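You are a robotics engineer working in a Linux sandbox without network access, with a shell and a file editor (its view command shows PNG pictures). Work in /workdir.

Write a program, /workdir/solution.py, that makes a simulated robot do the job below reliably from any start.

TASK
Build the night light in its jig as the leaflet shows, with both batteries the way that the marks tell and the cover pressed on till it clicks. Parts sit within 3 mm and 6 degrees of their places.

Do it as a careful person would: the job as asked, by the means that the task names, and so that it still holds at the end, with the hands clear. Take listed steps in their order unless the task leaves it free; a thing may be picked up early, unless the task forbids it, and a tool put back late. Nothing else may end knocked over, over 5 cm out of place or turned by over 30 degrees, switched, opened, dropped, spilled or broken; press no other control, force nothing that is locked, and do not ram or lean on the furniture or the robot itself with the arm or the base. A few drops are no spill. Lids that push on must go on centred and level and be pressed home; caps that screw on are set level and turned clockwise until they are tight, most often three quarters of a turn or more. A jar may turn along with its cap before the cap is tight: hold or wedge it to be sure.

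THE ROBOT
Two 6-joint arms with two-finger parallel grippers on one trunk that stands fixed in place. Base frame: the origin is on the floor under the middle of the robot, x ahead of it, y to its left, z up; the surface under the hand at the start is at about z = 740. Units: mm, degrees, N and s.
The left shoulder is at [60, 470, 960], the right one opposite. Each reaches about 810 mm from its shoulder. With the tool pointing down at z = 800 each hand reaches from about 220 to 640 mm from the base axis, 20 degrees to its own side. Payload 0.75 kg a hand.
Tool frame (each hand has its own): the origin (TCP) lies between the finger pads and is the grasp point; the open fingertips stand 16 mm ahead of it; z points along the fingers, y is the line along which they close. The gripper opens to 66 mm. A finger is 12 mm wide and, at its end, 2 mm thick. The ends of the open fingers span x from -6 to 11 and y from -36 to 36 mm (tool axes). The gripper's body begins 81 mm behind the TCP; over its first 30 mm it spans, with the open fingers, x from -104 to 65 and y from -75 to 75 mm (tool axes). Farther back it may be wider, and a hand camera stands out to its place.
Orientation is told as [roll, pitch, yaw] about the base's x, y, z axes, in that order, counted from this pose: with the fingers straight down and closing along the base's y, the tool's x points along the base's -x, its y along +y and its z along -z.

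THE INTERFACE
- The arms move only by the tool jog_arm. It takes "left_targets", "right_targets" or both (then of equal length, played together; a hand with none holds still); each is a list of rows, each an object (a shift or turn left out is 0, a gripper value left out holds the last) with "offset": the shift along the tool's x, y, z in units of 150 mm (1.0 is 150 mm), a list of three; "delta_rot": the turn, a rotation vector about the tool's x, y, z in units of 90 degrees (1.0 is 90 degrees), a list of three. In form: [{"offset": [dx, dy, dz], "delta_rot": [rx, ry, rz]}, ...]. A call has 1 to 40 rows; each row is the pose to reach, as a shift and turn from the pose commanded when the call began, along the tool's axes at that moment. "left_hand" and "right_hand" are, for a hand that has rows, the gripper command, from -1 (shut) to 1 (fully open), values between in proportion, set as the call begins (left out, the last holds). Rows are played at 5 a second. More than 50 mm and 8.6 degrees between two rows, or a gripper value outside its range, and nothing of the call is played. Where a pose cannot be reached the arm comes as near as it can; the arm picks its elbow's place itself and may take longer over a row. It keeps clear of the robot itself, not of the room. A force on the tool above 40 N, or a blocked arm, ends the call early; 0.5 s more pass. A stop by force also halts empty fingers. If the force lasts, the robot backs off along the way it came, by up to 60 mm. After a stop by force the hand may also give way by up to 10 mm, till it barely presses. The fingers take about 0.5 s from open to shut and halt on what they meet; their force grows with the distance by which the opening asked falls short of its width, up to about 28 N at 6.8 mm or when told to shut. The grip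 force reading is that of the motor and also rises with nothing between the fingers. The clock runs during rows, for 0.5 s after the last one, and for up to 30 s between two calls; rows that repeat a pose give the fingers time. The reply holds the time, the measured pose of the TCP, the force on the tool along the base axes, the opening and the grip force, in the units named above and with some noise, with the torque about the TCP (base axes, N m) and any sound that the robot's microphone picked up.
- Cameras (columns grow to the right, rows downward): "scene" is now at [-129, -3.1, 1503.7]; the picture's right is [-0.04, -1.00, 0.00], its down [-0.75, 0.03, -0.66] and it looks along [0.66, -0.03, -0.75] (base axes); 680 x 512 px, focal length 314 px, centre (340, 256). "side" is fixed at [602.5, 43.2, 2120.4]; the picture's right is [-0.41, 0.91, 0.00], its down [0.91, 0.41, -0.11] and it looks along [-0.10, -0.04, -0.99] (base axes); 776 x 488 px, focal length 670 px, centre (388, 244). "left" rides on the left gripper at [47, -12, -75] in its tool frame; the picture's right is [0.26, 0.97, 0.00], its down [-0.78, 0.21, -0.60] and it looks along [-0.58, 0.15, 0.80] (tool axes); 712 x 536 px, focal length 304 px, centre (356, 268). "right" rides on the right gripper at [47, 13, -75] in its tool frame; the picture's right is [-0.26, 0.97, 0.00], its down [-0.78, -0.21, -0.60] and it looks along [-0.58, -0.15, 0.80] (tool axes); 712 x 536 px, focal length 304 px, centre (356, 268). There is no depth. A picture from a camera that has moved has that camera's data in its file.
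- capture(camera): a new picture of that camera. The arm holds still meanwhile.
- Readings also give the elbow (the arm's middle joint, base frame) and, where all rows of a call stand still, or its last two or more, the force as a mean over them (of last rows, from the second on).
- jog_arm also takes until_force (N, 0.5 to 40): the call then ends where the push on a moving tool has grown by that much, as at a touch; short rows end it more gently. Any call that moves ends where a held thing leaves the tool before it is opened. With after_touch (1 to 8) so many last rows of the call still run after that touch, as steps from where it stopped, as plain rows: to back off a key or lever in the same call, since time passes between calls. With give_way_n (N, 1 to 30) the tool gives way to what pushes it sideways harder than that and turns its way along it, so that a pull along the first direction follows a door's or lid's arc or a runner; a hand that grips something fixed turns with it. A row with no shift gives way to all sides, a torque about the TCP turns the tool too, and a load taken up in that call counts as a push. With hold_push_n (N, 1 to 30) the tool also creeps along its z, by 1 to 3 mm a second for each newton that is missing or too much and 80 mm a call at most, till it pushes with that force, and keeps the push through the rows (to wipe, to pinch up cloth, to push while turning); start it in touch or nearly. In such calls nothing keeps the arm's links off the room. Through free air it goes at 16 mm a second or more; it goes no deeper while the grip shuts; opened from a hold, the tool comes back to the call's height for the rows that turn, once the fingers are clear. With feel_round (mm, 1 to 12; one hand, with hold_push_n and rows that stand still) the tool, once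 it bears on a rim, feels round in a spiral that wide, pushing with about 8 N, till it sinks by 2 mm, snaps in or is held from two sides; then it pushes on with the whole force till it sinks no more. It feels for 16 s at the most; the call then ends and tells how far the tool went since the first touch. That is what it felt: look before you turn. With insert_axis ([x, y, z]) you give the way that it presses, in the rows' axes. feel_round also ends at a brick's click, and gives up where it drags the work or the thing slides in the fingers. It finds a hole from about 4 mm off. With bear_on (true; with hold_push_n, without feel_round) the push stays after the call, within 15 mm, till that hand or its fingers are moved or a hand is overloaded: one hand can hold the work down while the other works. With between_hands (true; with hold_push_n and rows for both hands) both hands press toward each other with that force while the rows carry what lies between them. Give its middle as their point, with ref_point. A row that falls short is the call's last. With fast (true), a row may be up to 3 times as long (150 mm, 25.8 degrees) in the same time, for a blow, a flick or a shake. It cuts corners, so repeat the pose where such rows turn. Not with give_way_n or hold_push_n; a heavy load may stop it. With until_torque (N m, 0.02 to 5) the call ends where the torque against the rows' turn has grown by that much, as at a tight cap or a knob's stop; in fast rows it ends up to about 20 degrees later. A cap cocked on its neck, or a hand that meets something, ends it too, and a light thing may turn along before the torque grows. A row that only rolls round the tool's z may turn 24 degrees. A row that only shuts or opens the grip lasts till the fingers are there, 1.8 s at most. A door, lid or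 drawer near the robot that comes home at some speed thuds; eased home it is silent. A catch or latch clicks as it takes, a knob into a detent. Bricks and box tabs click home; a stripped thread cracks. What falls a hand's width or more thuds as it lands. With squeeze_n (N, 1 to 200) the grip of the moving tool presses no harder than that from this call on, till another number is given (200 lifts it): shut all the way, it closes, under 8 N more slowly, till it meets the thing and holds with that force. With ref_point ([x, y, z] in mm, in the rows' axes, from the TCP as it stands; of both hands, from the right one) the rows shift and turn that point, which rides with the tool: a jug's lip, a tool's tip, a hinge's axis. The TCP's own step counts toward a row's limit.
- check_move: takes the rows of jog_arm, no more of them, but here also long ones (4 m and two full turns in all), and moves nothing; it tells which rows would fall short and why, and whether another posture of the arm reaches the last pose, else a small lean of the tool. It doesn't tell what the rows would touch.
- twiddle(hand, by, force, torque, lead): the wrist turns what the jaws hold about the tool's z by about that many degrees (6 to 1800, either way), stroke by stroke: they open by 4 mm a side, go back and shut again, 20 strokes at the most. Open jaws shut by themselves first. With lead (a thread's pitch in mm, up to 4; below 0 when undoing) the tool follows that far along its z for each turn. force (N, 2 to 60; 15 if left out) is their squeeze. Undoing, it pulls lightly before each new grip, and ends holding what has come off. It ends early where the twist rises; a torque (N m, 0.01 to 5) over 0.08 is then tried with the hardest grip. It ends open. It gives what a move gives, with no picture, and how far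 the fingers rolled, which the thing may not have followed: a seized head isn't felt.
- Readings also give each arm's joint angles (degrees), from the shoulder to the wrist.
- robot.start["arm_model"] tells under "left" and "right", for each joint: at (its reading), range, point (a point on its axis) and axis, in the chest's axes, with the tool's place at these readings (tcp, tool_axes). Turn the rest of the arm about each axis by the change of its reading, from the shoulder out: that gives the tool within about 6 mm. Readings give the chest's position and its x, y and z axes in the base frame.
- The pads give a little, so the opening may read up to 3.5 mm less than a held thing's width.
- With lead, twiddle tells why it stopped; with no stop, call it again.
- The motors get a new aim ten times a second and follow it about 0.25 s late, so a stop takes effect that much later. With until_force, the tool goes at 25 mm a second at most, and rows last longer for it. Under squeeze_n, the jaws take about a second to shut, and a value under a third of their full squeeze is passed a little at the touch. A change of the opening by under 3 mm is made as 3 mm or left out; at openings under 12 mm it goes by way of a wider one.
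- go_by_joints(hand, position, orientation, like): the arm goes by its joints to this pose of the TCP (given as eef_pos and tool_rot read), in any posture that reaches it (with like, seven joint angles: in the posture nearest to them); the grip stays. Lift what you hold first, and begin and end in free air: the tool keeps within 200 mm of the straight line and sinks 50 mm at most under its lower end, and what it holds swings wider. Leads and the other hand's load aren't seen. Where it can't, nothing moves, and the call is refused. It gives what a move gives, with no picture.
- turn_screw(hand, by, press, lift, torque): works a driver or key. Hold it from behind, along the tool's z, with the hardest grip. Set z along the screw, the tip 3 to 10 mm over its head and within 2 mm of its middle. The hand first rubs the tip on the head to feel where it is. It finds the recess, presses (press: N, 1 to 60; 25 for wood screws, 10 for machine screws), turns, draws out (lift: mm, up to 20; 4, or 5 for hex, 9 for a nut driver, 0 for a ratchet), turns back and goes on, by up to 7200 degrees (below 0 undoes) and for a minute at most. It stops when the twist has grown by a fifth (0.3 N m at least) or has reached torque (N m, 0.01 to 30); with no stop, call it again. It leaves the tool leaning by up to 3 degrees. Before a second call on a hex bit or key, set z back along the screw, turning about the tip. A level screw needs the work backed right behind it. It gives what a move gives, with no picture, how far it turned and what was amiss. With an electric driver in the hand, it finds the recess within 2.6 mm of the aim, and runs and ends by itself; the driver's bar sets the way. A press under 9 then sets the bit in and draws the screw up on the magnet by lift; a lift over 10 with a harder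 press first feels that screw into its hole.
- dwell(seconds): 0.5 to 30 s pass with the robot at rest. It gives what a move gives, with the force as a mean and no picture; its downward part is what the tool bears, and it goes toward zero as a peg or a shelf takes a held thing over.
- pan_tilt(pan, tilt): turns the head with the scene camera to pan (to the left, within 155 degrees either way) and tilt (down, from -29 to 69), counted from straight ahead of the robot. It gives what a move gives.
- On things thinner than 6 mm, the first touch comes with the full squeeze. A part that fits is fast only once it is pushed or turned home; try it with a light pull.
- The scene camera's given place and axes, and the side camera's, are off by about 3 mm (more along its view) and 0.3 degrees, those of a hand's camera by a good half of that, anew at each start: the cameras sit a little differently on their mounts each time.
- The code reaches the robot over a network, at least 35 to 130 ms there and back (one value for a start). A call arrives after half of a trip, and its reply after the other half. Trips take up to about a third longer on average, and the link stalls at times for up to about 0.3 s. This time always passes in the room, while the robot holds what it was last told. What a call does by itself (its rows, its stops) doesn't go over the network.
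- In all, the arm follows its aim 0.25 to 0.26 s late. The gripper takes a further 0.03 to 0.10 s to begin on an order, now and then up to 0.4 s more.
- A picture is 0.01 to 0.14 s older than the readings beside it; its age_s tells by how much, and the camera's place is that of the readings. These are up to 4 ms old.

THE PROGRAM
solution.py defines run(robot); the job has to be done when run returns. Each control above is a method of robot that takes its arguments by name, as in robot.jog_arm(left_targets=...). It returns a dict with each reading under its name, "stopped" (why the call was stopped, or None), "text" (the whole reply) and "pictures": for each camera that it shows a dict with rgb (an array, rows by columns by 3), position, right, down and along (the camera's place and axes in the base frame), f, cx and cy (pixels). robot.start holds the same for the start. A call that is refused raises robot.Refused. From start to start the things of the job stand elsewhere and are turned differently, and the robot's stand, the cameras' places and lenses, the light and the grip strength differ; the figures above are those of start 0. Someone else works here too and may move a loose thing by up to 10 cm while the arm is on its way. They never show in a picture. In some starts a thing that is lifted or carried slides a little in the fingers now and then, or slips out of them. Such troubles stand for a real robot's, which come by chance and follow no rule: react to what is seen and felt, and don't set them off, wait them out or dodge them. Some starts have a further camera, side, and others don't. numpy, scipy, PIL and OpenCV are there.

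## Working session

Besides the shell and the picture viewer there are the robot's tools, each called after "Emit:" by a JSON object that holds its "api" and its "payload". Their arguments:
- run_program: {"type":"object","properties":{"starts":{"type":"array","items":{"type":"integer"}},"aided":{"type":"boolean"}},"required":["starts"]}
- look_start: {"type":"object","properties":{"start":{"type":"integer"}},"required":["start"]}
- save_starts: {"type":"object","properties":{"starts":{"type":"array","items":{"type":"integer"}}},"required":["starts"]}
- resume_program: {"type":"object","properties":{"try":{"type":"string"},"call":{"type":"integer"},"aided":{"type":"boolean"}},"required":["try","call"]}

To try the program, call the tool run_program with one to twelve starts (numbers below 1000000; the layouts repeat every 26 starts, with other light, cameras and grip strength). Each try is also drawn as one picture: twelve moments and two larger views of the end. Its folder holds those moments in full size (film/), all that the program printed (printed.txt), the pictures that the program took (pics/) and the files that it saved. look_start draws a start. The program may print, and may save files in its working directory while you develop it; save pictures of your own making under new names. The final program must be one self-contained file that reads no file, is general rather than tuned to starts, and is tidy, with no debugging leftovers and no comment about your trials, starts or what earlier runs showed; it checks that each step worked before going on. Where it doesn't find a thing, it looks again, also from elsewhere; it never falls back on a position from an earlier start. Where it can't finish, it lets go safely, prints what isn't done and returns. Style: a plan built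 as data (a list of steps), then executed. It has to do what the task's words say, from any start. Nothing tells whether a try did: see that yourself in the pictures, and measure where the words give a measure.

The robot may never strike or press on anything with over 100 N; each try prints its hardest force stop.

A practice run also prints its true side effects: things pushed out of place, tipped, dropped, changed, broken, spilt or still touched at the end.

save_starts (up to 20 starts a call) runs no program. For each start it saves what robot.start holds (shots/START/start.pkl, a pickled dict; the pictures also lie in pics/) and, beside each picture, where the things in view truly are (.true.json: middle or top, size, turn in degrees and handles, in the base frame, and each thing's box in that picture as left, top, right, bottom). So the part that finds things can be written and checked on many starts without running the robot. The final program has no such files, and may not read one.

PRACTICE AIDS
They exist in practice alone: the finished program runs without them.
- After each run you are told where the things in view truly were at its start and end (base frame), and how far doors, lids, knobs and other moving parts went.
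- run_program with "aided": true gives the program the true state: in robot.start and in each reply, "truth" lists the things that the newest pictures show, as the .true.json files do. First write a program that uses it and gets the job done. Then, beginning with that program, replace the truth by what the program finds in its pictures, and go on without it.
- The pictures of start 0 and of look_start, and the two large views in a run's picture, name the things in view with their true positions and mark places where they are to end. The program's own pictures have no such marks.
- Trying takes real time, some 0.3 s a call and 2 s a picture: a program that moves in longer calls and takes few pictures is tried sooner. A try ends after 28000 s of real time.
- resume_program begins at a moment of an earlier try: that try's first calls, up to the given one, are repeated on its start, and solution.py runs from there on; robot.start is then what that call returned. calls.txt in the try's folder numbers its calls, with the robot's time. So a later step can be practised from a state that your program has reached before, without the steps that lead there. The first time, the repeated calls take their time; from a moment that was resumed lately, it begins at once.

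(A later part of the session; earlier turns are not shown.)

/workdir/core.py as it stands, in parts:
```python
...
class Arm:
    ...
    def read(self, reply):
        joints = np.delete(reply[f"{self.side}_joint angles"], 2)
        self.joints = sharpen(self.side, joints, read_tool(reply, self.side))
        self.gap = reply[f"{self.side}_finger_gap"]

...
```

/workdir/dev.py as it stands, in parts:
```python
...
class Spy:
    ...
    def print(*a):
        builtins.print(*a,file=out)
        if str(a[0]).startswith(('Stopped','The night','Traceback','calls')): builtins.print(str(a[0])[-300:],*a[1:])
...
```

```bash
cd /workdir && awk '/== 7 seat cover/,/== 8/' runs/048_start130/dev.txt | grep -v '~trim\|^ look\|~travel' | cut -c1-190 | head -120
```

```text
== 7 seat cover #127
 - locate #127
    ~45 cover True 1.00 of 510 s2.4 moved [-0.1  0.8 -0.3 -0.1  0.  -0.2] vs truth [ 1.9 -4.2  0.2] 0.0
   plan cover left w56/66 cost 1.5 along 21 z 23 lean -42 cam up roll 0  (1 s)
 - pick #130
    ?46 cover True 0.89 of 632 s2.0 / 0.89 of 631 s0.5 moved [ 0.   0.2  0.1 -0.4  0.3 -0. ] vs truth [ 1.3 -4.1  0.3] 0.0
    ?47 cover True 0.89 of 650 s1.0 / 0.89 of 652 s0.4 moved [ 0.1 -0.1  0.  -0.2  0.1 -0. ] vs truth [ 1.2 -4.   0.3] 0.0
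    ?48 cover True 0.89 of 652 s1.0 / 0.89 of 653 s0.4 moved [-0.  -0.  -0.  -0.1  0.  -0. ] vs truth [ 1.1 -4.   0.3] 0.0
   gap 55.4 F 33.4 off plan [ 0.2  0.  -1.4 -0.  -0.3 -0.1]
 - insert #141
   misfit 48 over 51.6 beside 1.2 [-0.3  1.3 51.2 -0.8 -0.2 -0.2] vs truth [ 0.6 -3.3  0.1] -0.5
    ~49 cover True 0.98 of 301 s0.8 moved [ 0.6  0.1 -0.2  0.8 -0.4  0.4] vs truth [ 0.8 -2.8 -0.1] -0.1
    ?50 cover True 0.65 of 766 s2.5 / 0.68 of 764 s0.9 moved [-0.9 -0.1  0.6 -0.5 -0.  -0.1] vs truth [-0.1 -2.7  0.5] -0.2
    ~51 cover True 0.99 of 303 s0.9 moved [ 0.1  0.1 -0.2  0.2 -0.1  0. ] vs truth [ 0.7 -3.2  0.4] -0.3
    ?52 cover True 0.92 of 764 s1.5 / 0.93 of 765 s0.7 moved [-0.2 -0.2  0.2 -0.2  0.2  0. ] vs truth [-0.  -3.  -0.1] -0.3
    ~53 cover True 1.00 of 317 s1.3 moved [ 0.2  0.4 -0.   0.2 -0.1  0. ] vs truth [ 0.6 -3.7  0. ] -0.5
    ~54 cover True 0.94 of 764 s1.2 moved [-0.1 -0.2  0.1 -0.2  0.1  0.1] vs truth [-0.  -3.5  0.6] -0.6
   peck [-3.3 -4.4  4.1 -1.   1.2  0.4]
    ~55 cover True 0.99 of 307 s1.3 moved [ 1.   0.5 -0.9  0.5 -1.2  0.1] vs truth [ 0.8 -3.2  1. ] -0.8
    ~56 cover True 0.93 of 762 s2.2 moved [-0.4 -0.4  0.4 -0.5  0.2  0. ] vs truth [ 0.2 -3.1  0.2] -0.9
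   misfit 56 over 2.4 beside 4.8 [-2.3 -3.5  2.4 -0.8  0.1  0.4] vs truth [ 0.2 -3.1  0.2] -0.9
   pushed (10, 17, 24, 30) False moved [  1.6  -5.7 -19.6]
 - release #162
 - locate #164
    ?57 cover True 0.48 of 222 s3.6 / 0.99 of 332 s3.7 moved [ 4.4  3.9 17.1  4.9 -5.2 -1.2] vs truth [ 0.3 -3.4  0.5] -0.1
    ?58 cover True 0.90 of 699 s2.6 / 0.88 of 647 s0.6 moved [-0.4  0.2  0.1 -0.8  0.2 -0.1] vs truth [-0.  -3.7  0.6] -0.1
   misfit 58 over 2.9 beside 5.6 [ 3.8  3.9  2.8 -0.4  0.1  0.2] vs truth [-0.  -3.7  0.6] -0.1
    ~59 cover True 1.00 of 532 s1.3 moved [ 3.9  3.6  2.7 -1.2  0.1  0.2] vs truth [ 0.  -3.8  0.5] -0.1
   misfit 59 over 2.8 beside 5.5 [ 3.9  3.6  2.7 -1.2  0.1  0.2] vs truth [ 0.  -3.8  0.5] -0.1
   misfit 59 over 2.8 beside 5.5 [ 3.9  3.6  2.7 -1.2  0.1  0.2] vs truth [ 0.  -3.8  0.5] -0.1
   plan cover right w56/66 cost 1.9 along 34 z 22 lean -30 cam up roll 0  (1 s)
 - pick #169
    ?60 cover True 0.87 of 556 s1.4 / 0.88 of 597 s0.5 moved [-0.1  1.   0.2  2.  -0.   0.1] vs truth [ 0.3 -3.7  0.7] -0.0
    ?61 cover True 0.90 of 606 s0.4 / 0.90 of 607 s0.0 moved [ 0.  -0.   0.1 -0.   0.1 -0. ] vs truth [ 0.3 -3.7  0.8] -0.0
    ?62 cover True 0.90 of 640 s0.4 / 0.90 of 639 s0.1 moved [ 0.  -0.1 -0.1 -0.1 -0.1  0. ] vs truth [ 0.2 -3.6  0.7] 0.0
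   gap 55.4 F 33.0 off plan [ 1.4 -0.  -0.5 -0.1  0.2  0.2]
 - insert #179
   misfit 62 over 47.4 beside 1.6 [ 0.4 -1.2 46.9  0.2 -0.4  0.4] vs truth [ 0.  -3.1  4.7] 1.1
    ~63 cover True 0.99 of 337 s1.7 moved [ 3.3  0.3 -4.6 -0.5 -6.3 -0.8] vs truth [ 0.5 -4.   0. ] 0.3
    ?64 cover True 0.91 of 641 s2.8 / 0.92 of 639 s0.7 moved [-1.   0.1  0.4  0.6 -0.1 -0. ] vs truth [ 0.4 -4.2 -0.1] 0.3
    ~65 cover True 0.99 of 311 s1.3 moved [ 0.4 -0.3  0.  -0.2 -0.1  0. ] vs truth [ 0.8 -3.9  0.4] -0.1
    ~66 cover True 0.98 of 641 s1.5 moved [-0.1  0.2  0.1  0.3  0.1 -0.1] vs truth [ 0.6 -4.5  0.2] -0.1
    ~67 cover True 1.00 of 320 s1.1 moved [-0.1 -0.3 -0.2 -0.2 -0.1 -0. ] vs truth [ 0.2 -4.2  0.8] -0.4
    ~68 cover True 0.95 of 641 s1.1 moved [-0.   0.1  0.1  0.2  0.  -0. ] vs truth [ 0.1 -4.7  0.3] -0.4
   peck [-0.7  0.7  0.7 -0.3  0.  -0.2]
    ~69 cover True 0.99 of 319 s0.7 moved [ 0.4 -0.2 -0.4 -0.4 -0.   0. ] vs truth [ 0.9 -4.4  0.2] -0.4
    ~70 cover True 0.94 of 642 s1.8 moved [-0.5  0.2  0.2  0.4  0.1 -0. ] vs truth [ 0.7 -4.3 -0.1] -0.4
   misfit 70 over 0.1 beside 0.7 [-0.4  0.4 -0.  -0.4  0.1 -0.1] vs truth [ 0.7 -4.3 -0.1] -0.4
   pushed (10, 17, 24, 30) False moved [4.1 3.8 2.4]
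 - release #199
 - locate #201
    ?71 cover True 0.98 of 341 s5.3 / 0.98 of 340 s1.8 moved [ 3.4 -2.4 -2.6 -6.  -3.7  0.1] vs truth [ 0.2 -4.3  0.6] -0.2
    ?72 cover True 0.88 of 622 s1.6 / 0.87 of 622 s0.6 moved [-0.4 -0.1  0.2  0.4  0.   0.1] vs truth [-0.1 -4.   0.8] -0.1
   misfit 72 over 3.8 beside 5.7 [-3.3  2.9  2.  -2.3 -1.3  1.1] vs truth [-0.1 -4.   0.8] -0.1
    ~73 cover True 1.00 of 529 s1.3 moved [-3.2  2.6  1.1 -2.7 -1.5  1.1] vs truth [-0.2 -3.9 -0.1] -0.2
   misfit 73 over 3.2 beside 5.3 [-3.2  2.6  1.1 -2.7 -1.5  1.1] vs truth [-0.2 -3.9 -0.1] -0.2
   misfit 73 over 3.2 beside 5.3 [-3.2  2.6  1.1 -2.7 -1.5  1.1] vs truth [-0.2 -3.9 -0.1] -0.2
   plan cover left w56/66 cost 1.9 along -21 z 23 lean 42 cam up roll 0  (1 s)
 - pick #206
    ?74 cover True 0.89 of 584 s1.7 / 0.89 of 631 s0.6 moved [-0.2  1.2  1.   2.3  0.1  0.1] vs truth [ 0.2 -3.7  0.8] -0.1
    ?75 cover True 0.90 of 643 s0.2 / 0.90 of 644 s0.1 moved [-0.   0.   0.   0.1  0.  -0. ] vs truth [ 0.2 -3.8  0.8] -0.1
    ?76 cover True 0.90 of 645 s0.3 / 0.90 of 645 s0.1 moved [ 0.   0.   0.   0.1 -0.  -0. ] vs truth [ 0.2 -3.8  0.8] -0.1
   gap 55.6 F 33.4 off plan [-0.2 -0.1 -2.4 -0.3 -0.5 -0.3]
 - insert #218
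   misfit 76 over 46.8 beside 1.6 [-1.4 -0.8 46.4 -0.1  0.3 -0.2] vs truth [ 0.6 -3.4  2.3] -0.5
    ~77 cover True 1.00 of 325 s1.7 moved [-2.  -0.5 -2.2 -1.1  5.7  0.5] vs truth [ 0.6 -3.4 -0. ] -0.1
    ?78 cover True 0.83 of 685 s2.3 / 0.84 of 742 s0.8 moved [ 0.9  0.8  1.1  1.3 -0.3  0.1] vs truth [ 0.3 -3.9  0.3] -0.0
    ~79 cover True 1.00 of 300 s3.2 moved [-0.9 -0.6 -0.9 -0.8  0.2 -0.2] vs truth [ 0.6 -3.3  1.1] -0.5
    ~80 cover True 0.94 of 743 s1.2 moved [ 0.1  0.2  0.1  0.2 -0.1  0.1] vs truth [ 0.2 -2.8  0.2] -0.4
    ~81 cover True 1.00 of 316 s1.8 moved [-0.2 -0.6 -0.4 -0.3  0.2 -0.1] vs truth [ 1.  -3.5  1. ] -0.7
    ~82 cover True 0.94 of 743 s1.0 moved [ 0.   0.2  0.   0.2 -0.   0.1] vs truth [ 0.3 -3.4  0.2] -0.7
   peck [ 3.1  1.8  4.   0.  -0.7  0.4]
    ~83 cover True 0.99 of 314 s3.4 moved [-1.3 -1.1 -3.  -0.3  0.7 -0.7] vs truth [ 0.  -4.5  2. ] -0.6
    ?84 cover True 0.93 of 747 s4.4 / 0.93 of 746 s1.2 moved [-1.   1.5 -1.4  1.6 -0.2  0.2] vs truth [ 0.3 -3.1 -0.4] -0.5
   misfit 84 over -1.2 beside 1.9 [ 0.4  1.5 -1.3  1.3 -0.1 -0.3] vs truth [ 0.3 -3.1 -0.4] -0.5
   !#238 jog_arm 24 heard: snap
   pushed (10, 17, 24, 30) True moved [-0.1 -4.2 -8.8]
 - release #239
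== 8 seat meadow pane #241
```

```bash
cd /workdir && cat > t_caught.py <<'P'
import glob,re,sys,collections
rows=collections.defaultdict(list)
for d in sorted(glob.glob('runs/0[234]*_start*')):
    try: L=open(d+'/dev.txt').read().split('\n')
    except: continue
    if int(d[5:8])<27: continue
    step=None;last=None;ins=False
    for i,l in enumerate(L):
        if l.startswith('=='): step=' '.join(l.split()[3:-1])
        if l.startswith(' - insert'): ins=True;last=None
        elif l.startswith(' - release') and ins:
            ins=False
            if last:
                # outcome
                pushed=[x for x in L[last[2]:i] if 'pushed' in x]
                rest=[]
                for x in L[i+1:]:
                    if x.startswith('=='): break
                    rest.append(x)
                re_pick=any(x.startswith(' - pick') for x in rest)
                rows[step.split()[-1]].append((last[1],last[0],'True' in ''.join(pushed),re_pick,d[5:]))
        m=re.match(r'\s+misfit \d+ over (\S+) beside (\S+)',l)
        if m and ins: last=(float(m[1]),float(m[2]),i)
for k,v in rows.items():
    v.sort(reverse=True);print(k,len(v),'repicks',sum(x[3] for x in v))
    for x in v[:14]: print('   beside %.1f over %.1f click %s repick %s %s'%x)
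    print('   other repicks',[x for x in v[14:] if x[3]])
P
python t_caught.py
```

```text
battery 144 repicks 1
   beside 5.9 over 6.7 click False repick False 048_start141
   beside 5.3 over 7.4 click False repick True 048_start137
   beside 4.6 over 4.4 click False repick False 029_start99
   beside 4.4 over 32.1 click False repick False 044_start123
   beside 3.6 over 5.2 click False repick False 034_start110
   beside 3.4 over 1.8 click True repick False 044_start144
   beside 3.1 over 3.2 click False repick False 048_start137
   beside 3.0 over 29.8 click False repick False 029_start96
   beside 2.7 over 27.5 click False repick False 029_start103
   beside 2.4 over 31.9 click False repick False 048_start135
   beside 2.4 over 1.7 click False repick False 028_start84
   beside 2.1 over 28.4 click False repick False 034_start121
   beside 2.0 over 29.9 click False repick False 029_start100
   beside 2.0 over 4.7 click True repick False 029_start106
   other repicks []
bar 71 repicks 0
   beside 1.9 over 0.5 click False repick False 028_start88
   beside 1.9 over -0.2 click False repick False 048_start141
   beside 1.7 over -0.1 click False repick False 029_start102
   beside 1.7 over -0.1 click False repick False 028_start87
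   beside 1.6 over 1.5 click False repick False 034_start110
   beside 1.6 over 0.6 click False repick False 028_start93
   beside 1.6 over 0.4 click False repick False 034_start113
   beside 1.6 over 0.2 click False repick False 027_start85
   beside 1.6 over -0.1 click False repick False 029_start106
   beside 1.6 over -0.2 click False repick False 044_start122
   beside 1.6 over -0.2 click False repick False 027_start62
   beside 1.5 over 1.5 click False repick False 028_start64
   beside 1.5 over 0.1 click False repick False 029_start101
   beside 1.5 over -0.0 click False repick False 029_start100
   other repicks []
cover 76 repicks 5
   beside 8.5 over 40.4 click False repick True 034_start116
   beside 5.7 over 48.3 click False repick True 027_start64
   beside 4.9 over 45.4 click False repick True 029_start90
   beside 4.8 over 2.4 click False repick True 048_start130
   beside 1.9 over 0.9 click False repick False 044_start136
   beside 1.9 over 0.6 click True repick False 034_start108
   beside 1.9 over 0.0 click True repick False 048_start141
   beside 1.9 over -1.2 click True repick False 048_start130
   beside 1.7 over 1.5 click False repick False 044_start144
   beside 1.7 over 1.0 click True repick False 034_start119
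   beside 1.7 over 0.7 click True repick False 029_start106
   beside 1.6 over 0.9 click True repick False 029_start101
   beside 1.5 over 1.8 click False repick False 034_start118
   beside 1.5 over 1.0 click True repick False 048_start140
   other repicks [(0.7, 0.1, False, True, '048_start130')]
pane 221 repicks 5
   beside 7.1 over 2.1 click False repick False 027_start84
   beside 2.3 over 0.2 click False repick False 034_start111
   beside 2.1 over 0.1 click False repick True 027_start84
   beside 1.8 over 0.9 click False repick False 028_start94
   beside 1.8 over -0.4 click False repick False 029_start90
   beside 1.7 over 3.2 click False repick False 027_start83
   beside 1.7 over 1.4 click False repick False 029_start101
   beside 1.7 over 0.2 click False repick False 027_start80
   beside 1.7 over -0.3 click False repick False 048_start139
   beside 1.6 over 3.5 click False repick False 027_start66
   beside 1.6 over 0.6 click False repick False 048_start141
   beside 1.6 over 0.2 click False repick False 027_start85
   beside 1.6 over -0.0 click False repick False 028_start94
   beside 1.6 over -0.3 click False repick False 048_start162
   other repicks [(0.8, 0.5, False, True, '027_start84'), (0.5, 0.3, False, True, '027_start84'), (0.4, 0.1, False, True, '027_start66'), (0.2, -0.1, False, True, '027_start84')]
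```

```bash
cd /workdir && awk '/== 6 seat light/,/== 8/' runs/048_start157/dev.txt | grep -v '~trim\|^ look' | cut -c1-210 | head -150
```

```text
== 6 seat light bar #95
 - locate #95
   ~travel #96 left [545. 208. 843.] q [23. 43. 68. 16. 64. 27.]
    ?33 light bar True 0.81 of 519 s1.2 / 0.81 of 519 s0.9 moved [ 7.7  5.   2.2  0.4 -0.4 -0.2] vs truth [ 3.5 -1.3  0.7] -0.3
    ~33 cover True 1.00 of 26 s1.2 moved [-0.1  0.1  0.6 -0.1 -0.1  0. ] vs truth [ 2.5 -1.2  0.3] -0.1
   plan light bar left w36/47 cost 1.6 along 0 z 2 lean 6 cam up roll 0 REST [340.   0.] -90 (19 s)
 - pick #97
   ~travel #99 left [552. 165. 800.] q [ 30.  55.  51.   6.  71. 118.]
    ~34 light bar True 1.00 of 641 s1.5 moved [-0.4 -0.2  0.4 -0.1  0.2  0.2] vs truth [ 2.9 -0.9  1. ] -0.2
    ~35 light bar True 1.00 of 700 s1.1 moved [-0.  -0.2  0.   0.   0.  -0. ] vs truth [ 2.7 -0.9  1. ] -0.2
    ~36 light bar True 1.00 of 670 s0.4 moved [-0.  0.  0.  0.  0.  0.] vs truth [ 2.8 -0.9  1.1] -0.2
   gap 34.8 F 29.8 off plan [ 0.9  0.2 -4.2  0.8  0.2 -0.2]
 - lay_down #109
   TROUBLE #109 the light bar can't be put down as it is held
 - lay_down #109
   TROUBLE #109 the light bar can't be put down as it is held
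 - set_aside #109
 - lay_down #109
   ~travel #110 left [551. 155. 796.] q [ 35.  61.  39.  -6.  80. -54.]
    ~37 light bar True 1.00 of 769 s0.5 moved [ 1.2 -0.   0.5 -0.3 -0.  -0.1] vs truth [ 2.5 -3.3  0.5] -0.5
 - release #114
 - locate #116
   ~travel #117 left [541. 146. 853.] q [ 39.  49.  54. -16.  72. -47.]
    ~38 light bar True 0.98 of 503 s1.6 moved [-0.2  0.9 -1.5  1.2 -0.9  0.1] vs truth [ 3.  -2.3  0.5] -0.1
    ~38 cover True 1.00 of 194 s1.0 moved [-0.3  0.2  0.  -0.1  0.   0. ] vs truth [ 2.4 -1.6  0.3] -0.1
   plan light bar left w36/47 cost 2.0 along 6 z 4 lean -24 cam up roll 0 REST [340. -60.] 60 (17 s)
 - pick #119
   ~travel #121 left [552. 176. 803.] q [ 24.  48.  68.  26.  56. 100.]
    ~39 light bar True 1.00 of 677 s2.2 moved [ 0.4  0.1  0.6  0.3 -0.1 -0.2] vs truth [ 2.9 -1.9  0.9] -0.3
    ~40 light bar True 1.00 of 687 s1.1 moved [ 0.1 -0.1  0.2  0.1  0.  -0. ] vs truth [ 2.9 -1.8  1.1] -0.3
    ~41 light bar True 1.00 of 684 s0.6 moved [-0.   0.   0.1  0.   0.  -0. ] vs truth [ 2.9 -1.8  1.2] -0.3
   gap 34.8 F 30.0 off plan [-0.4  0.  -0.5  0.1 -0.2  0.1]
   !#130 jog_arm  stopped in row 6 (left hand): the held thing left the tool; the commanded pose is now the measured one
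   TROUBLE #130 the left arm was stopped: stopped in row 6 (left hand): the held thing left the tool; the commanded pose is now the measured one
 - release #131
 - locate #133
   ~travel #134 left [525. 189. 874.] q [28. 34. 78. 10. 55. 83.]
    ?42 light bar True 0.94 of 457 s4.9 / 0.94 of 457 s3.6 moved [  1.6   1.2 -26.4  -0.3  -0.9  -0.6] vs truth [ 3.8 -1.7  0.6] -0.3
   plan light bar left w36/47 cost 3.1 along 22 z 4 lean -36 cam up roll 0 REST [340. -60.] 60 (13 s)
 - pick #136
   ~travel #138 left [548. 196. 800.] q [18. 47. 74. 42. 55. 83.]
    ~43 light bar True 1.00 of 637 s2.0 moved [-0.   0.2  0.5  0.2  0.7 -0.2] vs truth [ 3.6 -1.7  1. ] -0.5
    ~44 light bar True 1.00 of 699 s1.1 moved [-0.   0.1  0.1 -0.   0.2 -0. ] vs truth [ 3.5 -1.7  1.1] -0.5
    ~45 light bar True 1.00 of 731 s0.6 moved [-0.1  0.1  0.1 -0.   0.  -0. ] vs truth [ 3.5 -1.8  1.1] -0.5
   gap 34.8 F 30.2 off plan [ 1.1 -0.  -1.7  0.   0.  -0.2]
 - lay_down #148
   ~travel #149 left [355. -31. 780.] q [48. 53. 67. 43. 56. 85.]
    ~46 light bar True 1.00 of 568 s0.7 moved [-1.5  0.1  0.5  0.4  0.4  0.1] vs truth [ 2.4 -1.1  0.9] -0.2
 - release #153
 - locate #155
   ~travel #156 right [ 332. -100.  834.] q [ 49.  24. 103.  16.  42.  68.]
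    ~47 light bar True 1.00 of 367 s1.7 moved [ 0.5 -0.2 -2.7  0.  -0.8  0.2] vs truth [ 2.4 -1.9  0.6] 0.4
    ?47 cover True 0.89 of 166 s0.7 / 0.91 of 160 s0.1 moved [ 0.1 -0.1 -0.3  0.   0.   0. ] vs truth [ 2.5 -1.4  0.2] -0.1
   plan light bar right w36/47 cost 1.6 along 7 z 3 lean -12 cam up roll 0  (1 s)
 - pick #158
   ~travel #160 left [ 418.  470. 1036.] q [ 0.  0. 95.  0. 85.  0.]
   ~travel #161 right [346. -53. 783.] q [56. 52. 61. -1. 79. -4.]
    ~48 light bar True 1.00 of 505 s0.9 moved [ 0.5  0.   0.   0.1  0.1 -0. ] vs truth [ 2.5 -1.6  0.6] 0.4
    ~49 light bar True 1.00 of 538 s1.2 moved [ 0.2 -0.   0.2  0.   0.  -0. ] vs truth [ 2.6 -1.4  0.6] 0.4
    ~50 light bar True 1.00 of 534 s1.1 moved [ 0.1  0.2 -0.   0.   0.  -0. ] vs truth [ 2.6 -1.4  0.6] 0.4
   gap 34.8 F 30.3 off plan [ 1.4 -0.  -0.2 -0.1  0.4  0.2]
 - insert #170
   ~travel #171 right [ 543. -115.  820.] q [ 33.  56.  46.  10.  72. 120.]
   ~travel #172 left [541.  -6. 851.] q [ 34.  61.  42.  48.  56. -16.]
   misfit 50 over 27.6 beside 0.8 [-0.3  0.5 27.4  0.1  0.2 -0. ] vs truth [ 2.1 -2.3 -0. ] -0.2
    ~51 light bar True 0.97 of 303 s0.2 moved [-0.5 -0.   0.5 -0.   0.4  0. ] vs truth [ 2.  -1.9  0.5] -0.2
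    ~52 light bar True 0.99 of 702 s1.8 moved [-0.2  0.2 -0.5  0.3 -0.2  0. ] vs truth [ 1.9 -0.8  0.5] -0.2
    ?53 light bar True 0.36 of 315 s5.0 / 0.97 of 340 s0.8 moved [-0.1 -0.3 -3.6 -0.5 -3.   0.1] vs truth [ 2.9 -1.3  1. ] 0.1
    ~54 light bar True 1.00 of 692 s1.2 moved [ 0.3  0.3 -0.2  0.4 -0.2 -0.1] vs truth [ 2.7 -1.4  0.7] 0.1
    ~55 light bar True 0.99 of 322 s0.9 moved [ 0.  -0.2  0.2 -0.1  0.   0.1] vs truth [ 2.2 -2.  -0.2] 0.1
    ~56 light bar True 1.00 of 699 s0.8 moved [-0.   0.1 -0.1  0.2 -0.  -0. ] vs truth [ 2.  -1.8  1. ] 0.1
   peck [ 0.  -0.9 -0.4 -0.4 -0.   0. ]
    ~57 light bar True 0.94 of 345 s0.6 moved [ 0.  -0.2  0.2 -0.4  0.2  0.1] vs truth [ 2.4 -1.7  0.5] -0.0
    ~58 light bar True 0.99 of 725 s1.4 moved [-0.1  0.2 -0.1  0.3 -0.2 -0.1] vs truth [ 2.1 -1.7  0.5] -0.1
   misfit 58 over -0.2 beside 1.5 [ 0.  -1.4 -0.2 -0.6  0.   0. ] vs truth [ 2.1 -1.7  0.5] -0.1
 - release #185
 - locate #187
    ?59 light bar True 0.92 of 361 s0.6 / 0.92 of 362 s0.1 moved [ 0.  -0.6  0.2  0.3  0.1  0. ] vs truth [ 2.6 -1.4  0.7] -0.0
    ~60 light bar True 1.00 of 682 s1.6 moved [ 0.  -0.  -0.3  0.2 -0.3 -0.1] vs truth [ 2.5 -1.6  0.4] -0.1
   misfit 60 over -0.2 beside 0.9 [-0.1 -0.9 -0.3  0.2 -0.  -0. ] vs truth [ 2.5 -1.6  0.4] -0.1
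   misfit 60 over -0.2 beside 0.9 [-0.1 -0.9 -0.3  0.2 -0.  -0. ] vs truth [ 2.5 -1.6  0.4] -0.1
   misfit 60 over -0.2 beside 0.9 [-0.1 -0.9 -0.3  0.2 -0.  -0. ] vs truth [ 2.5 -1.6  0.4] -0.1
== 7 seat cover #189
 - locate #189
   ~travel #190 right [ 608. -149.  822.] q [ 25.  50.  62.  26.  44. 130.]
    ~61 cover True 1.00 of 551 s1.6 moved [-0.1  0.  -0.5  0.2  0.1 -0. ] vs truth [ 2.6 -1.3  0.1] -0.1
   plan cover right w56/66 cost 29.0 along -59 z 27 lean 1 cam down roll 18  (2 s)
 - pick #192
   ~travel #194 right [ 648. -169.  830.] q [ 23.  60.  39.  15.  60. -83.]
    ~62 cover True 0.97 of 406 s1.0 moved [ 0.3  0.  -0.2  0.   0.1 -0. ] vs truth [ 2.6 -1.2  0.1] -0.1
    ?63 jig True 0.69 of 129 s1.6 / 0.71 of 133 s0.7 moved [-0.4  0.2  0.2 -0.   0.1 -0.1] vs truth [ 3.4 -1.7  1.3] -0.1
    ~63 cover True 0.99 of 408 s1.8 moved [ 0.  -0.3  0.3 -0.  -0.  -0. ] vs truth [ 2.7 -1.1  0.2] -0.2
    ?64 jig True 0.69 of 123 s0.6 / 0.70 of 123 s0.5 moved [-0.1 -0.   0.1 -0.   0.  -0. ] vs truth [ 3.4 -1.7  1.3] -0.1
    ~64 cover True 0.98 of 413 s0.6 moved [ 0.1  0.  -0.  -0.   0.   0. ] vs truth [ 2.7 -1.1  0.2] -0.2
   gap 59.8 F 30.1 off plan [ 0.2  1.1  0.3 -0.1 -0.  -0. ]
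   !#204 jog_arm  stopped in row 10 (right hand): the held thing left the tool; the commanded pose is now the measured one
   TROUBLE #204 the right arm was stopped: stopped in row 10 (right hand): the held thing left the tool; the commanded pose is now the measured one
 - release #205
 - locate #207
   ~travel #208 left [ 419.  470. 1043.] q [ 0.  0. 95.  0. 85.  0.]
   ~travel #209 right [ 594. -100.  870.] q [  41.   52.   50.  -25.   55. -109.]
    ?65 cover True 1.00 of 474 s6.1 / 1.00 of 476 s4.8 moved [ -4.   -8.2 -41.   -0.7  -0.4  -3.7] vs truth [ 2.5 -2.2  0. ] 0.2
   plan cover right w56/66 cost 29.2 along -58 z 30 lean 20 cam down roll 13  (3 s)
 - pick #211
   ~travel #212 right [ 651. -179.  834.] q [ 19.  63.  35.  29.  64. -87.]
    ~66 cover True 1.00 of 340 s1.0 moved [ 0.3 -0.   0.   0.1 -0.  -0.1] vs truth [ 2.5 -2.1  0.1] 0.1
    ~67 cover True 1.00 of 343 s1.0 moved [ 0.  -0.1  0.2 -0.   0.  -0. ] vs truth [ 2.6 -2.   0.2] 0.1
    ~68 cover True 1.00 of 340 s0.4 moved [ 0.  -0.1 -0.  -0.  -0.  -0. ] vs truth [ 2.6 -2.   0.2] 0.1
   gap 58.0 F 30.0 off plan [ 1.5  0.6 -0.9 -0.4  0.6  0.2]
 - insert #222
   ~travel #223 right [ 537. -164.  848.] q [ 25.  36.  84.  36.  40. -92.]
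   ~travel #224 left [509. -13. 890.] q [ 44.  49.  52.  11.  48. -41.]
   misfit 68 over 46.1 beside 2.6 [-0.9  2.3 45.7  0.2  0.3  0.2] vs truth [ 3.4 -2.6 -0. ] 0.0
    ~69 cover True 0.98 of 308 s1.0 moved [ 0.  -0.5  0.1 -2.  -0.6  0.2] vs truth [ 3.1 -2.8  0. ] 0.3
    ~70 cover True 0.97 of 318 s2.0 moved [ 0.9  0.1 -0.3 -0.2  0.2 -0.1] vs truth [ 3.1 -2.4  0.5] 0.2
    ~71 cover True 0.99 of 313 s0.7 moved [-0.3 -0.1 -0.1 -0.   0.   0. ] vs truth [ 2.3 -2.1  0.4] 0.1
    ~72 cover True 0.97 of 318 s0.5 moved [ 0.  -0.  -0.1 -0.   0.1 -0. ] vs truth [ 2.3 -2.   0.8] 0.1
    ~73 cover True 0.99 of 328 s0.5 moved [ 0.2 -0.  -0.   0.1 -0.  -0. ] vs truth [ 2.4 -2.2  0.1] -0.1
    ~74 cover True 0.98 of 315 s0.5 moved [-0.  -0.1 -0.1 -0.1  0.1 -0. ] vs truth [ 2.4 -1.7  0.4] -0.1
   peck [-0.  -1.   0.4 -0.1 -0.1 -0.3]
    ~75 cover True 1.00 of 325 s0.5 moved [-0.1  0.3  0.3  0.1 -0.3  0.3] vs truth [ 2.1 -2.1  0. ] -0.1
    ~76 cover True 0.97 of 316 s1.9 moved [ 0.3  0.1 -0.3  0.   0.1 -0.1] vs truth [ 2.1 -1.6  0.4] -0.3
   misfit 76 over 1.6 beside 0.9 [ 0.3 -0.7  1.1  0.  -0.3 -0.1] vs truth [ 2.1 -1.6  0.4] -0.3
   pushed (10, 17, 24, 30) False moved [ -0.9   3.4 -22.7]
 - release #241
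 - locate #243
    ?77 cover True 0.12 of 74 s0.8 / 1.00 of 316 s3.7 moved [-4.6  3.  18.7  2.1  3.1  0.9] vs truth [ 2.6 -1.9 -0.7] -0.6
    ~78 cover True 0.99 of 328 s1.9 moved [ 1.   0.3  0.3  0.   0.  -0.1] vs truth [ 2.3 -1.4 -0.3] -0.7
   misfit 78 over 0.4 beside 0.9 [-0.4 -0.1  0.4 -0.   0.  -0.5] vs truth [ 2.3 -1.4 -0.3] -0.7
   misfit 78 over 0.4 beside 0.9 [-0.4 -0.1  0.4 -0.   0.  -0.5] vs truth [ 2.3 -1.4 -0.3] -0.7
 - press #245
   ~travel #248 right [ 542. -110.  862.] q [ 32.  51.  48.  16.  72. 119.]
    ?79 cover True 0.90 of 378 s1.7 / 0.90 of 402 s0.4 moved [-0.2 -0.5 -0.3 -1.5  0.1  0. ] vs truth [ 2.3 -1.6 -0.6] -0.6
    ?80 cover True 0.90 of 437 s0.4 / 0.90 of 437 s0.0 moved [ 0.2 -0.1  0.1 -0.1  0.   0. ] vs truth [ 2.3 -1.5 -0.5] -0.6
   !#256 jog_arm 24 heard: snap
   pushed (16, 24, 30, 30) True moved [ 2.1  0.9 -1.3]
== 8 seat meadow pane #258
```

```bash
cd /workdir && for d in runs/0{2,3,4}*_start*; do s=${d##*start}; f=$d/dev.txt; [ -f $f ] || continue; n=$(grep -c '!#.*held thing left' $f); r=$(grep -c '^resumed' $f); [ $r = 0 ] && echo "$((s%26)) $s $n $(grep 'plan cover' $f | head -1 | sed 's/.*cover//' | cut -c1-70)"; done | sort -n | awk '$3>0 || $1==1 || $1==12'; cat runs/045_start2003/printed.txt | head -20; ls runs/045_start2003
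```

```text
1 105 0  right w56/66 cost 29.0 along -59 z 27 lean 1 cam down roll 18  (2 s)
1 131 1  right w56/66 cost 28.7 along -47 z 27 lean 1 cam down roll 18  (2 s)
1 157 2  right w56/66 cost 29.0 along -59 z 27 lean 1 cam down roll 18  (2 s)
1 79 1  right w56/66 cost 29.0 along -59 z 27 lean 1 cam down roll 18  (4 s)
7 137 1  left w56/66 cost 0.2 along 1 z 22 lean 18 cam up roll 0 REST [400. -6
7 33 1  left w56/66 cost 0.0 along 0 z 20 lean 0 cam up roll 0 REST [340.   0
11 37 1  left w56/66 cost 1.4 along 21 z 23 lean -42 cam up roll 0  (0 s)
12 116 0  left w56/66 cost 42.9 along 58 z 25 lean -42 cam up roll 23  (5 s)
12 64 0 
12 64 0  left w56/66 cost 42.7 along 58 z 25 lean -42 cam up roll 23  (6 s)
12 64 1  left w56/66 cost 42.7 along 58 z 25 lean -42 cam up roll 23  (4 s)
12 90 0 
12 90 0  left w56/66 cost 42.9 along 58 z 25 lean -42 cam up roll 23  (4 s)
14 66 1  right w56/66 cost 9.6 along -69 z 30 lean 42 cam down roll 0  (2 s)
17 95 1 
18 44 1  left w56/66 cost 4.7 along 22 z 22 lean -30 cam down roll 0  (0 s)
21 99 1  left w56/66 cost 1.1 along -9 z 23 lean 42 cam up roll 0  (1 s)
The night light is built.
calls.txt
film
film.png
pics
printed.txt
solution.py
```

```bash
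cd /workdir && for r in $(ls -d runs/0{2,3,4}*_start{79,105,131,64,90,116}); do grep -q '^resumed' $r/dev.txt && continue; echo "#### $r"; awk '/== 7 seat cover/,/== 8/' $r/dev.txt | grep 'plan\|gap\|!#\|TROUBLE\|travel\|^ - \|misfit\|pushed' | cut -c1-170 | head -32; done
```

```text
#### runs/023_start64
#### runs/023_start79
 - locate #166
   ~travel #167 right [ 610. -149.  823.] q [ 25.  50.  62.  26.  44. 130.]
   plan cover right w56/66 cost 29.0 along -59 z 27 lean 1 cam down roll 18  (4 s)
 - pick #169
   ~travel #171 right [ 647. -169.  832.] q [ 23.  60.  39.  15.  60. -83.]
   gap 59.8 F 31.9 off plan [ 1.1  2.3 -0.5 -0.3  0.5  0.2]
 - insert #181
   ~travel #182 left [ 420.  469. 1033.] q [ 0.  0. 95.  0. 85.  0.]
   ~travel #183 right [ 538. -162.  846.] q [ 30.  35.  83.  12.  37. -70.]
   ~travel #184 left [512. -13. 885.] q [ 44.  48.  53.  11.  48. -41.]
   misfit 67 over 1.2 beside 1.2 [ 0.7 -0.8  0.8 -0.1 -0.2  0.2] vs truth [ 2.4 -0.4  0.1] -0.0
   !#199 jog_arm 24 heard: snap
   pushed (10, 17, 24, 30) True moved [ -0.4   1.4 -11.6]
 - release #200
#### runs/027_start64
 - locate #173
   ~travel #174 left [601. 135. 837.] q [ 37.  50.  60. -26.  47. -88.]
   plan cover left w56/66 cost 42.7 along 58 z 25 lean -42 cam up roll 23  (4 s)
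 - pick #175
   ~travel #177 left [668. 210. 839.] q [16. 61. 39. 29. 62. 73.]
   gap 61.9 F 29.9 off plan [-1.3  3.2 -0.3 -0.7 -0.4 -0. ]
 - insert #187
   ~travel #188 right [ 419. -471. 1037.] q [ 0.  0. 95.  0. 85.  0.]
   ~travel #189 left [535. -31. 844.] q [ 46.  58.  43.   2.  45. 130.]
   ~travel #190 left [ 417.  470. 1036.] q [ 0.  0. 95.  0. 85.  0.]
   ~travel #191 right [ 533. -192.  883.] q [ 20.  36.  76.  35.  61. -26.]
   TROUBLE #194 the cover can't be seen in the hand
 - insert #194
   ~travel #195 left [533. -30. 842.] q [ 46.  58.  43.   2.  45. 130.]
   ~travel #196 right [ 535. -190.  884.] q [ 20.  36.  76.  35.  61. -26.]
   TROUBLE #198 the cover can't be seen in the hand
   misfit 64 over 48.3 beside 5.7 [ 0.8 -5.4 47.8 -0.4  0.4 -0.3] vs truth [-0.   5.5 -3.9] 2.0
 - set_aside #198
 - lay_down #198
   ~travel #199 right [ 419. -471. 1033.] q [ 0.  0. 95.  0. 85.  0.]
   ~travel #201 left [342. 115. 824.] q [ 51.  55.  53.   1. 106. -44.]
 - release #205
   !#207 jog_arm  stopped in row 6 (left hand): the held thing left the tool; the commanded pose is now the measured one
   TROUBLE #207 the left arm was stopped: stopped in row 6 (left hand): the held thing left the tool; the commanded pose is now the measured one
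 - locate #208
   ~travel #209 left [348. 187. 835.] q [ 44.  21. 106.  -0.  52.  -6.]
   plan cover right w56/66 cost 1.5 along 22 z 23 lean -36 cam up roll 0  (1 s)
 - pick #211
   ~travel #212 left [ 416.  470. 1036.] q [ 0.  0. 95.  0. 85.  0.]
   ~travel #213 right [332. 147. 818.] q [ 61.  58.  48.  25.  45. 135.]
   gap 55.4 F 30.0 off plan [ 2.  -0.  -2.5 -0.1  0.3 -0. ]
 - insert #222
#### runs/028_start64
 - locate #184
   ~travel #185 left [601. 133. 837.] q [ 37.  50.  60. -26.  47. -88.]
   plan cover left w56/66 cost 42.7 along 58 z 25 lean -42 cam up roll 23  (6 s)
 - pick #186
   ~travel #188 left [665. 211. 836.] q [16. 61. 39. 29. 62. 73.]
   gap 60.2 F 24.4 off plan [-2.8  1.7  1.8 -0.5 -0.3 -0.4]
 - insert #199
   ~travel #200 right [ 418. -472. 1037.] q [ 0.  0. 95.  0. 85.  0.]
   ~travel #201 left [531. -30. 842.] q [ 46.  58.  44.   2.  45. 130.]
   ~travel #202 right [ 531. -192.  879.] q [ 20.  36.  76.  35.  61. -26.]
   misfit 64 over 46.5 beside 5.3 [-0.6  5.1 46.   0.2 -0.3 -0.2] vs truth [-3.8  2.9  9.2] -1.9
   TROUBLE #205 the left arm can't get there from where it stands
   misfit 66 over 45.8 beside 10.3 [-2.3  6.5 38.4 17.5  5.4  1.5] vs truth [1.2 3.8 0.4] 0.6
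 - insert #206
   ~travel #207 right [ 419. -469. 1036.] q [ 0.  0. 95.  0. 85.  0.]
   ~travel #208 left [538. -27. 848.] q [ 42.  67.  22.  18.  64. 125.]
   ~travel #209 right [ 532. -193.  884.] q [ 20.  36.  76.  35.  61. -26.]
   misfit 66 over 46.5 beside 2.3 [ 1.7 -4.3 45.5  0.1 -0.6  0.1] vs truth [-0.2  3.   4.7] -0.6
   misfit 74 over 1.8 beside 1.2 [-1.1 -0.6  0.6  0.3  0.8  0. ] vs truth [ 1.3  4.5 -0.3] 0.3
   !#223 jog_arm 24 heard: snap
   pushed (10, 17, 24, 30) True moved [ 3.5 -0.8 -7.7]
 - release #224
#### runs/028_start90
#### runs/029_start105
 - locate #174
   ~travel #175 right [ 609. -150.  826.] q [ 25.  50.  62.  26.  44. 130.]
   plan cover right w56/66 cost 29.0 along -59 z 27 lean 1 cam down roll 18  (2 s)
 - pick #177
   ~travel #179 right [ 647. -169.  832.] q [ 23.  60.  40.  15.  59. -83.]
   gap 59.0 F 29.7 off plan [-1.3  1.1  2.  -0.4  0.1 -0.2]
 - insert #189
   ~travel #190 left [ 419.  470. 1036.] q [ 0.  0. 95.  0. 85.  0.]
   ~travel #191 right [ 543. -172.  853.] q [ 30.  35.  84.  11.  37. -69.]
   ~travel #192 left [525.  16. 861.] q [33. 52. 57. 52. 52. 37.]
   misfit 63 over 53.0 beside 11.6 [-7.3 -7.1 52.7 -0.2 -0.2 -1.3] vs truth [-4.5  0.6  8.1] 3.5
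   TROUBLE #194 the right arm can't get there from where it stands
 - insert #194
   ~travel #195 right [ 541. -168.  846.] q [ 24.  44.  68.  28.  61. -79.]
   ~travel #196 left [525.  15. 861.] q [33. 52. 57. 52. 52. 37.]
   misfit 65 over 46.2 beside 2.3 [-2.   1.3 45.4  0.2  0.5  0.1] vs truth [ 2.3 -1.7  0.7] -0.2
   misfit 73 over 0.8 beside 0.8 [ 0.3 -0.3  0.8 -0.3 -0.  -0.3] vs truth [ 2.7 -1.6  0.1] -0.5
   pushed (10, 17, 24, 30) False moved [  1.1   3.3 -27.3]
 - release #212
 - locate #214
   misfit 75 over 0.6 beside 1.3 [-0.9  0.8  0.6  0.1  0.   0.1] vs truth [ 2.3 -2.1 -0.1] -0.2
   misfit 75 over 0.6 beside 1.3 [-0.9  0.8  0.6  0.1  0.   0.1] vs truth [ 2.3 -2.1 -0.1] -0.2
 - press #216
   ~travel #218 right [ 545. -108.  866.] q [ 32.  52.  47.  16.  72. 118.]
   !#225 jog_arm 24 heard: snap
   pushed (16, 24, 30, 30) True moved [ 2.8  2.6 -1.2]
#### runs/029_start90
 - locate #169
   ~travel #170 left [613. 194. 825.] q [20. 47. 68. 30. 43. 62.]
   plan cover left w56/66 cost 42.9 along 58 z 25 lean -42 cam up roll 23  (4 s)
 - pick #171
   ~travel #172 left [665. 212. 835.] q [16. 61. 39. 29. 62. 73.]
   gap 60.3 F 33.4 off plan [-2.7  1.7  2.6 -1.  -0.4 -0.1]
 - insert #181
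   ~travel #182 right [ 418. -471. 1036.] q [ 0.  0. 95.  0. 85.  0.]
   ~travel #183 left [531. -32. 846.] q [ 46.  57.  45.   2.  44. 131.]
   ~travel #184 left [ 419.  470. 1034.] q [ 0.  0. 95.  0. 85.  0.]
   ~travel #185 right [ 531. -194.  877.] q [ 20.  37.  76.  35.  60. -26.]
   ~travel #187 left [530. -31. 843.] q [ 46.  57.  45.   2.  44. 131.]
   TROUBLE #189 the left arm can't get there from where it stands
   misfit 62 over 43.7 beside 4.5 [ 2.7  2.5 43.5 15.3 -0.3 -0.6] vs truth [ 0.7  4.5 -0.2] 0.6
 - insert #190
   TROUBLE #190 the cover can't be put down as it is held
   misfit 62 over 45.4 beside 4.9 [ 1.8  4.  45.4 15.3 -0.  -0.3] vs truth [ 1.3  4.3 -0.3] -0.0
 - set_aside #191
 - lay_down #191
   ~travel #192 right [ 418. -470. 1036.] q [ 0.  0. 95.  0. 85.  0.]
   ~travel #193 left [ 333. -113.  830.] q [ 63.  52.  54.   5.  49. 150.]
 - release #197
 - locate #199
   ~travel #200 left [ 417.  470. 1036.] q [ 0.  0. 95.  0. 85.  0.]
   ~travel #201 right [ 345. -188.  836.] q [ 45.  21. 107.   0.  52.  -5.]
   plan cover right w56/66 cost 0.2 along -1 z 22 lean -18 cam up roll 0  (0 s)
 - pick #202
   ~travel #203 right [ 333. -175.  821.] q [ 53.  31.  94. -11.  70. -32.]
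   gap 55.4 F 33.8 off plan [ 0.7 -0.  -0.6 -0.1 -0.1 -0.2]
 - insert #212
   ~travel #213 right [ 540. -103.  837.] q [ 32.  54.  48.  16.  69. 118.]
   ~travel #214 left [507.  -9. 886.] q [ 44.  47.  55.  11.  47. -41.]
#### runs/034_start116
 - locate #172
   ~travel #173 left [615. 197. 823.] q [20. 47. 68. 30. 43. 62.]
   plan cover left w56/66 cost 42.9 along 58 z 25 lean -42 cam up roll 23  (5 s)
 - pick #174
   ~travel #175 left [667. 212. 839.] q [16. 61. 39. 29. 62. 73.]
   gap 61.4 F 29.6 off plan [-1.1  1.4  1.3 -0.9 -0.3  0. ]
 - insert #185
   ~travel #186 right [ 419. -470. 1036.] q [ 0.  0. 95.  0. 85.  0.]
   ~travel #187 left [531. -29. 840.] q [ 46.  57.  45.   2.  44. 131.]
   ~travel #188 right [ 531. -195.  881.] q [ 20.  36.  76.  35.  60. -26.]
   misfit 60 over 45.3 beside 5.1 [-1.1  4.7 44.7  0.2 -0.3 -0.3] vs truth [-3.7  5.6  8.9] -0.0
   TROUBLE #191 the cover can't be seen in the hand
   misfit 62 over 45.2 beside 4.9 [ 0.3 -4.6 44.6 -0.3  0.4 -0.3] vs truth [-3.6  6.2  8.7] -0.0
 - insert #192
   ~travel #193 left [531. -29. 840.] q [ 46.  57.  45.   1.  44. 131.]
   ~travel #194 right [ 532. -194.  880.] q [ 20.  36.  76.  35.  60. -26.]
   misfit 62 over 45.7 beside 5.0 [-1.2  4.6 44.9  0.4 -0.5 -0.3] vs truth [-4.5  5.3  9. ] -0.1
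   TROUBLE #196 the left arm can't get there from where it stands
   misfit 64 over 40.4 beside 8.5 [ 1.   7.7 37.3 19.   2.1  0. ] vs truth [0.7 4.9 0.3] 0.6
 - set_aside #197
 - lay_down #197
   ~travel #198 left [ 336. -110.  833.] q [ 62.  52.  55.  11.  49. 146.]
 - release #203
 - locate #205
   ~travel #206 left [ 419.  470. 1036.] q [ 0.  0. 95.  0. 85.  0.]
   ~travel #207 right [ 347. -191.  839.] q [ 44.  21. 107.   0.  53.  -6.]
   plan cover right w56/66 cost 0.2 along -1 z 22 lean -18 cam up roll 0  (1 s)
 - pick #208
   ~travel #209 right [ 337. -176.  822.] q [ 52.  31.  94. -12.  70. -32.]
   gap 55.5 F 33.2 off plan [-1.1 -0.  -2.  -0.1 -0.2  0.1]
 - insert #218
   ~travel #219 right [ 540. -101.  836.] q [ 33.  54.  48.  17.  70. 118.]
#### runs/044_start131
 - locate #149
   ~travel #150 right [ 609. -149.  825.] q [ 25.  50.  62.  26.  44. 129.]
   plan cover right w56/66 cost 28.7 along -47 z 27 lean 1 cam down roll 18  (2 s)
 - pick #152
   ~travel #154 right [ 645. -159.  832.] q [ 24.  61.  37.  14.  60. -81.]
   gap 55.6 F 32.1 off plan [ 0.8  1.   0.7 -0.2  0.  -0. ]
 - insert #164
   ~travel #165 left [ 418.  470. 1036.] q [ 0.  0. 95.  0. 85.  0.]
   !#166 jog_arm  stopped in row 11 (right hand): the held thing left the tool; the commanded pose is now the measured one
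   TROUBLE #166 the right arm was stopped: stopped in row 11 (right hand): the held thing left the tool; the commanded pose is now the measured one
 - release #167
 - locate #169
   ~travel #170 right [ 531. -102.  930.] q [ 41.  46.  45. -11.  77. -37.]
   plan cover right w56/66 cost 28.7 along 60 z 26 lean -12 cam down roll 18  (2 s)
 - pick #173
   ~travel #174 right [ 678. -229.  841.] q [ 17.  60.  38.  17.  60. -83.]
   TROUBLE #176 the cover is not where it was
 - locate #176
   ~travel #177 right [ 640. -242.  857.] q [ 30.  52.  53. -31.  62. -69.]
   ~travel #179 right [ 418. -469. 1035.] q [ 0.  0. 95.  0. 85.  0.]
   ~travel #182 right [ 610. -220.  841.] q [ 29.  54.  48. -14.  70. -37.]
   ~travel #184 right [ 630. -235.  835.] q [ 24.  52.  51.  -7.  63. -53.]
   ~travel #186 right [ 581. -220.  838.] q [ 30.  48.  59. -15.  66. -54.]
   ~travel #188 right [ 572. -217.  848.] q [ 31.  45.  62. -15.  66. -53.]
   ~travel #190 left [400. 185. 942.] q [33. 18. 89. 17. 73. 28.]
   ~travel #192 left [376. 358. 954.] q [ 20.  -1. 113.  -0.  69.  10.]
   ~travel #194 left [579. 381. 938.] q [ 5. 29. 72. 14. 70. 41.]
   ~travel #196 left [578. 172. 936.] q [27. 44. 47.  9. 76. 46.]
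   ~travel #198 right [ 361. -122.  951.] q [ 56.  21.  83. -17.  75. -30.]
   ~travel #200 right [ 376. -319.  955.] q [ 34.   2. 110. -17.  70. -39.]
   ~travel #202 right [ 558. -305.  936.] q [ 28.  25.  85. -33.  57. -67.]
   ~travel #204 right [ 551. -129.  937.] q [ 41.  35.  67. -25.  55. -88.]ls: cannot access 'runs/02*_start131': No such file or directory
ls: cannot access 'runs/02*_start116': No such file or directory
ls: cannot access 'runs/03*_start79': No such file or directory
ls: cannot access 'runs/03*_start105': No such file or directory
ls: cannot access 'runs/03*_start131': No such file or directory
ls: cannot access 'runs/03*_start64': No such file or directory
ls: cannot access 'runs/03*_start90': No such file or directory
ls: cannot access 'runs/04*_start79': No such file or directory
ls: cannot access 'runs/04*_start105': No such file or directory
ls: cannot access 'runs/04*_start64': No such file or directory
ls: cannot access 'runs/04*_start90': No such file or directory
ls: cannot access 'runs/04*_start116': No such file or directory
```

Emit:
{"api": "look_start", "payload": {"start": 157}}

```text
t: 0.0
left_eef_pos: [341.9, 86.2, 975.0]
left_tool_rot: [1.1, 0.8, -0.3]
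left_ft_force: [-0.5, 0.0, -0.2]
left_torque: [0.0, -0.03, 0.01]
left_finger_gap: 66.0
left_finger_force: 0.1
left_joint angles: [53.7, 25.4, 0.0, 70.4, 0.1, 85.6, 53.3]
left_elbow: [168.0, 323.2, 1205.0]
right_eef_pos: [343.6, -238.1, 1054.0]
right_tool_rot: [-0.7, 0.9, 0.1]
right_ft_force: [-0.9, -0.1, 0.3]
right_torque: [0.0, -0.02, 0.0]
right_finger_gap: 66.0
right_finger_force: 0.0
right_joint angles: [39.2, 2.1, 0.0, 88.7, 0.1, 90.3, 39.1]
right_elbow: [113.9, -426.0, 1258.0]
chest position: [-0.0, 0.1, 959.8]
chest axes: [[1.0, -0.0002, 0.0], [0.0002, 1.0, 0.0], [0.0, 0.0, 1.0]]
head pan, tilt: [-0.9, 47.2]
pictures: runs/049_start157/pics/000_scene.png, runs/049_start157/pics/000_right.png, runs/049_start157/pics/000_left.png, runs/049_start157/pics/000_side.png
```

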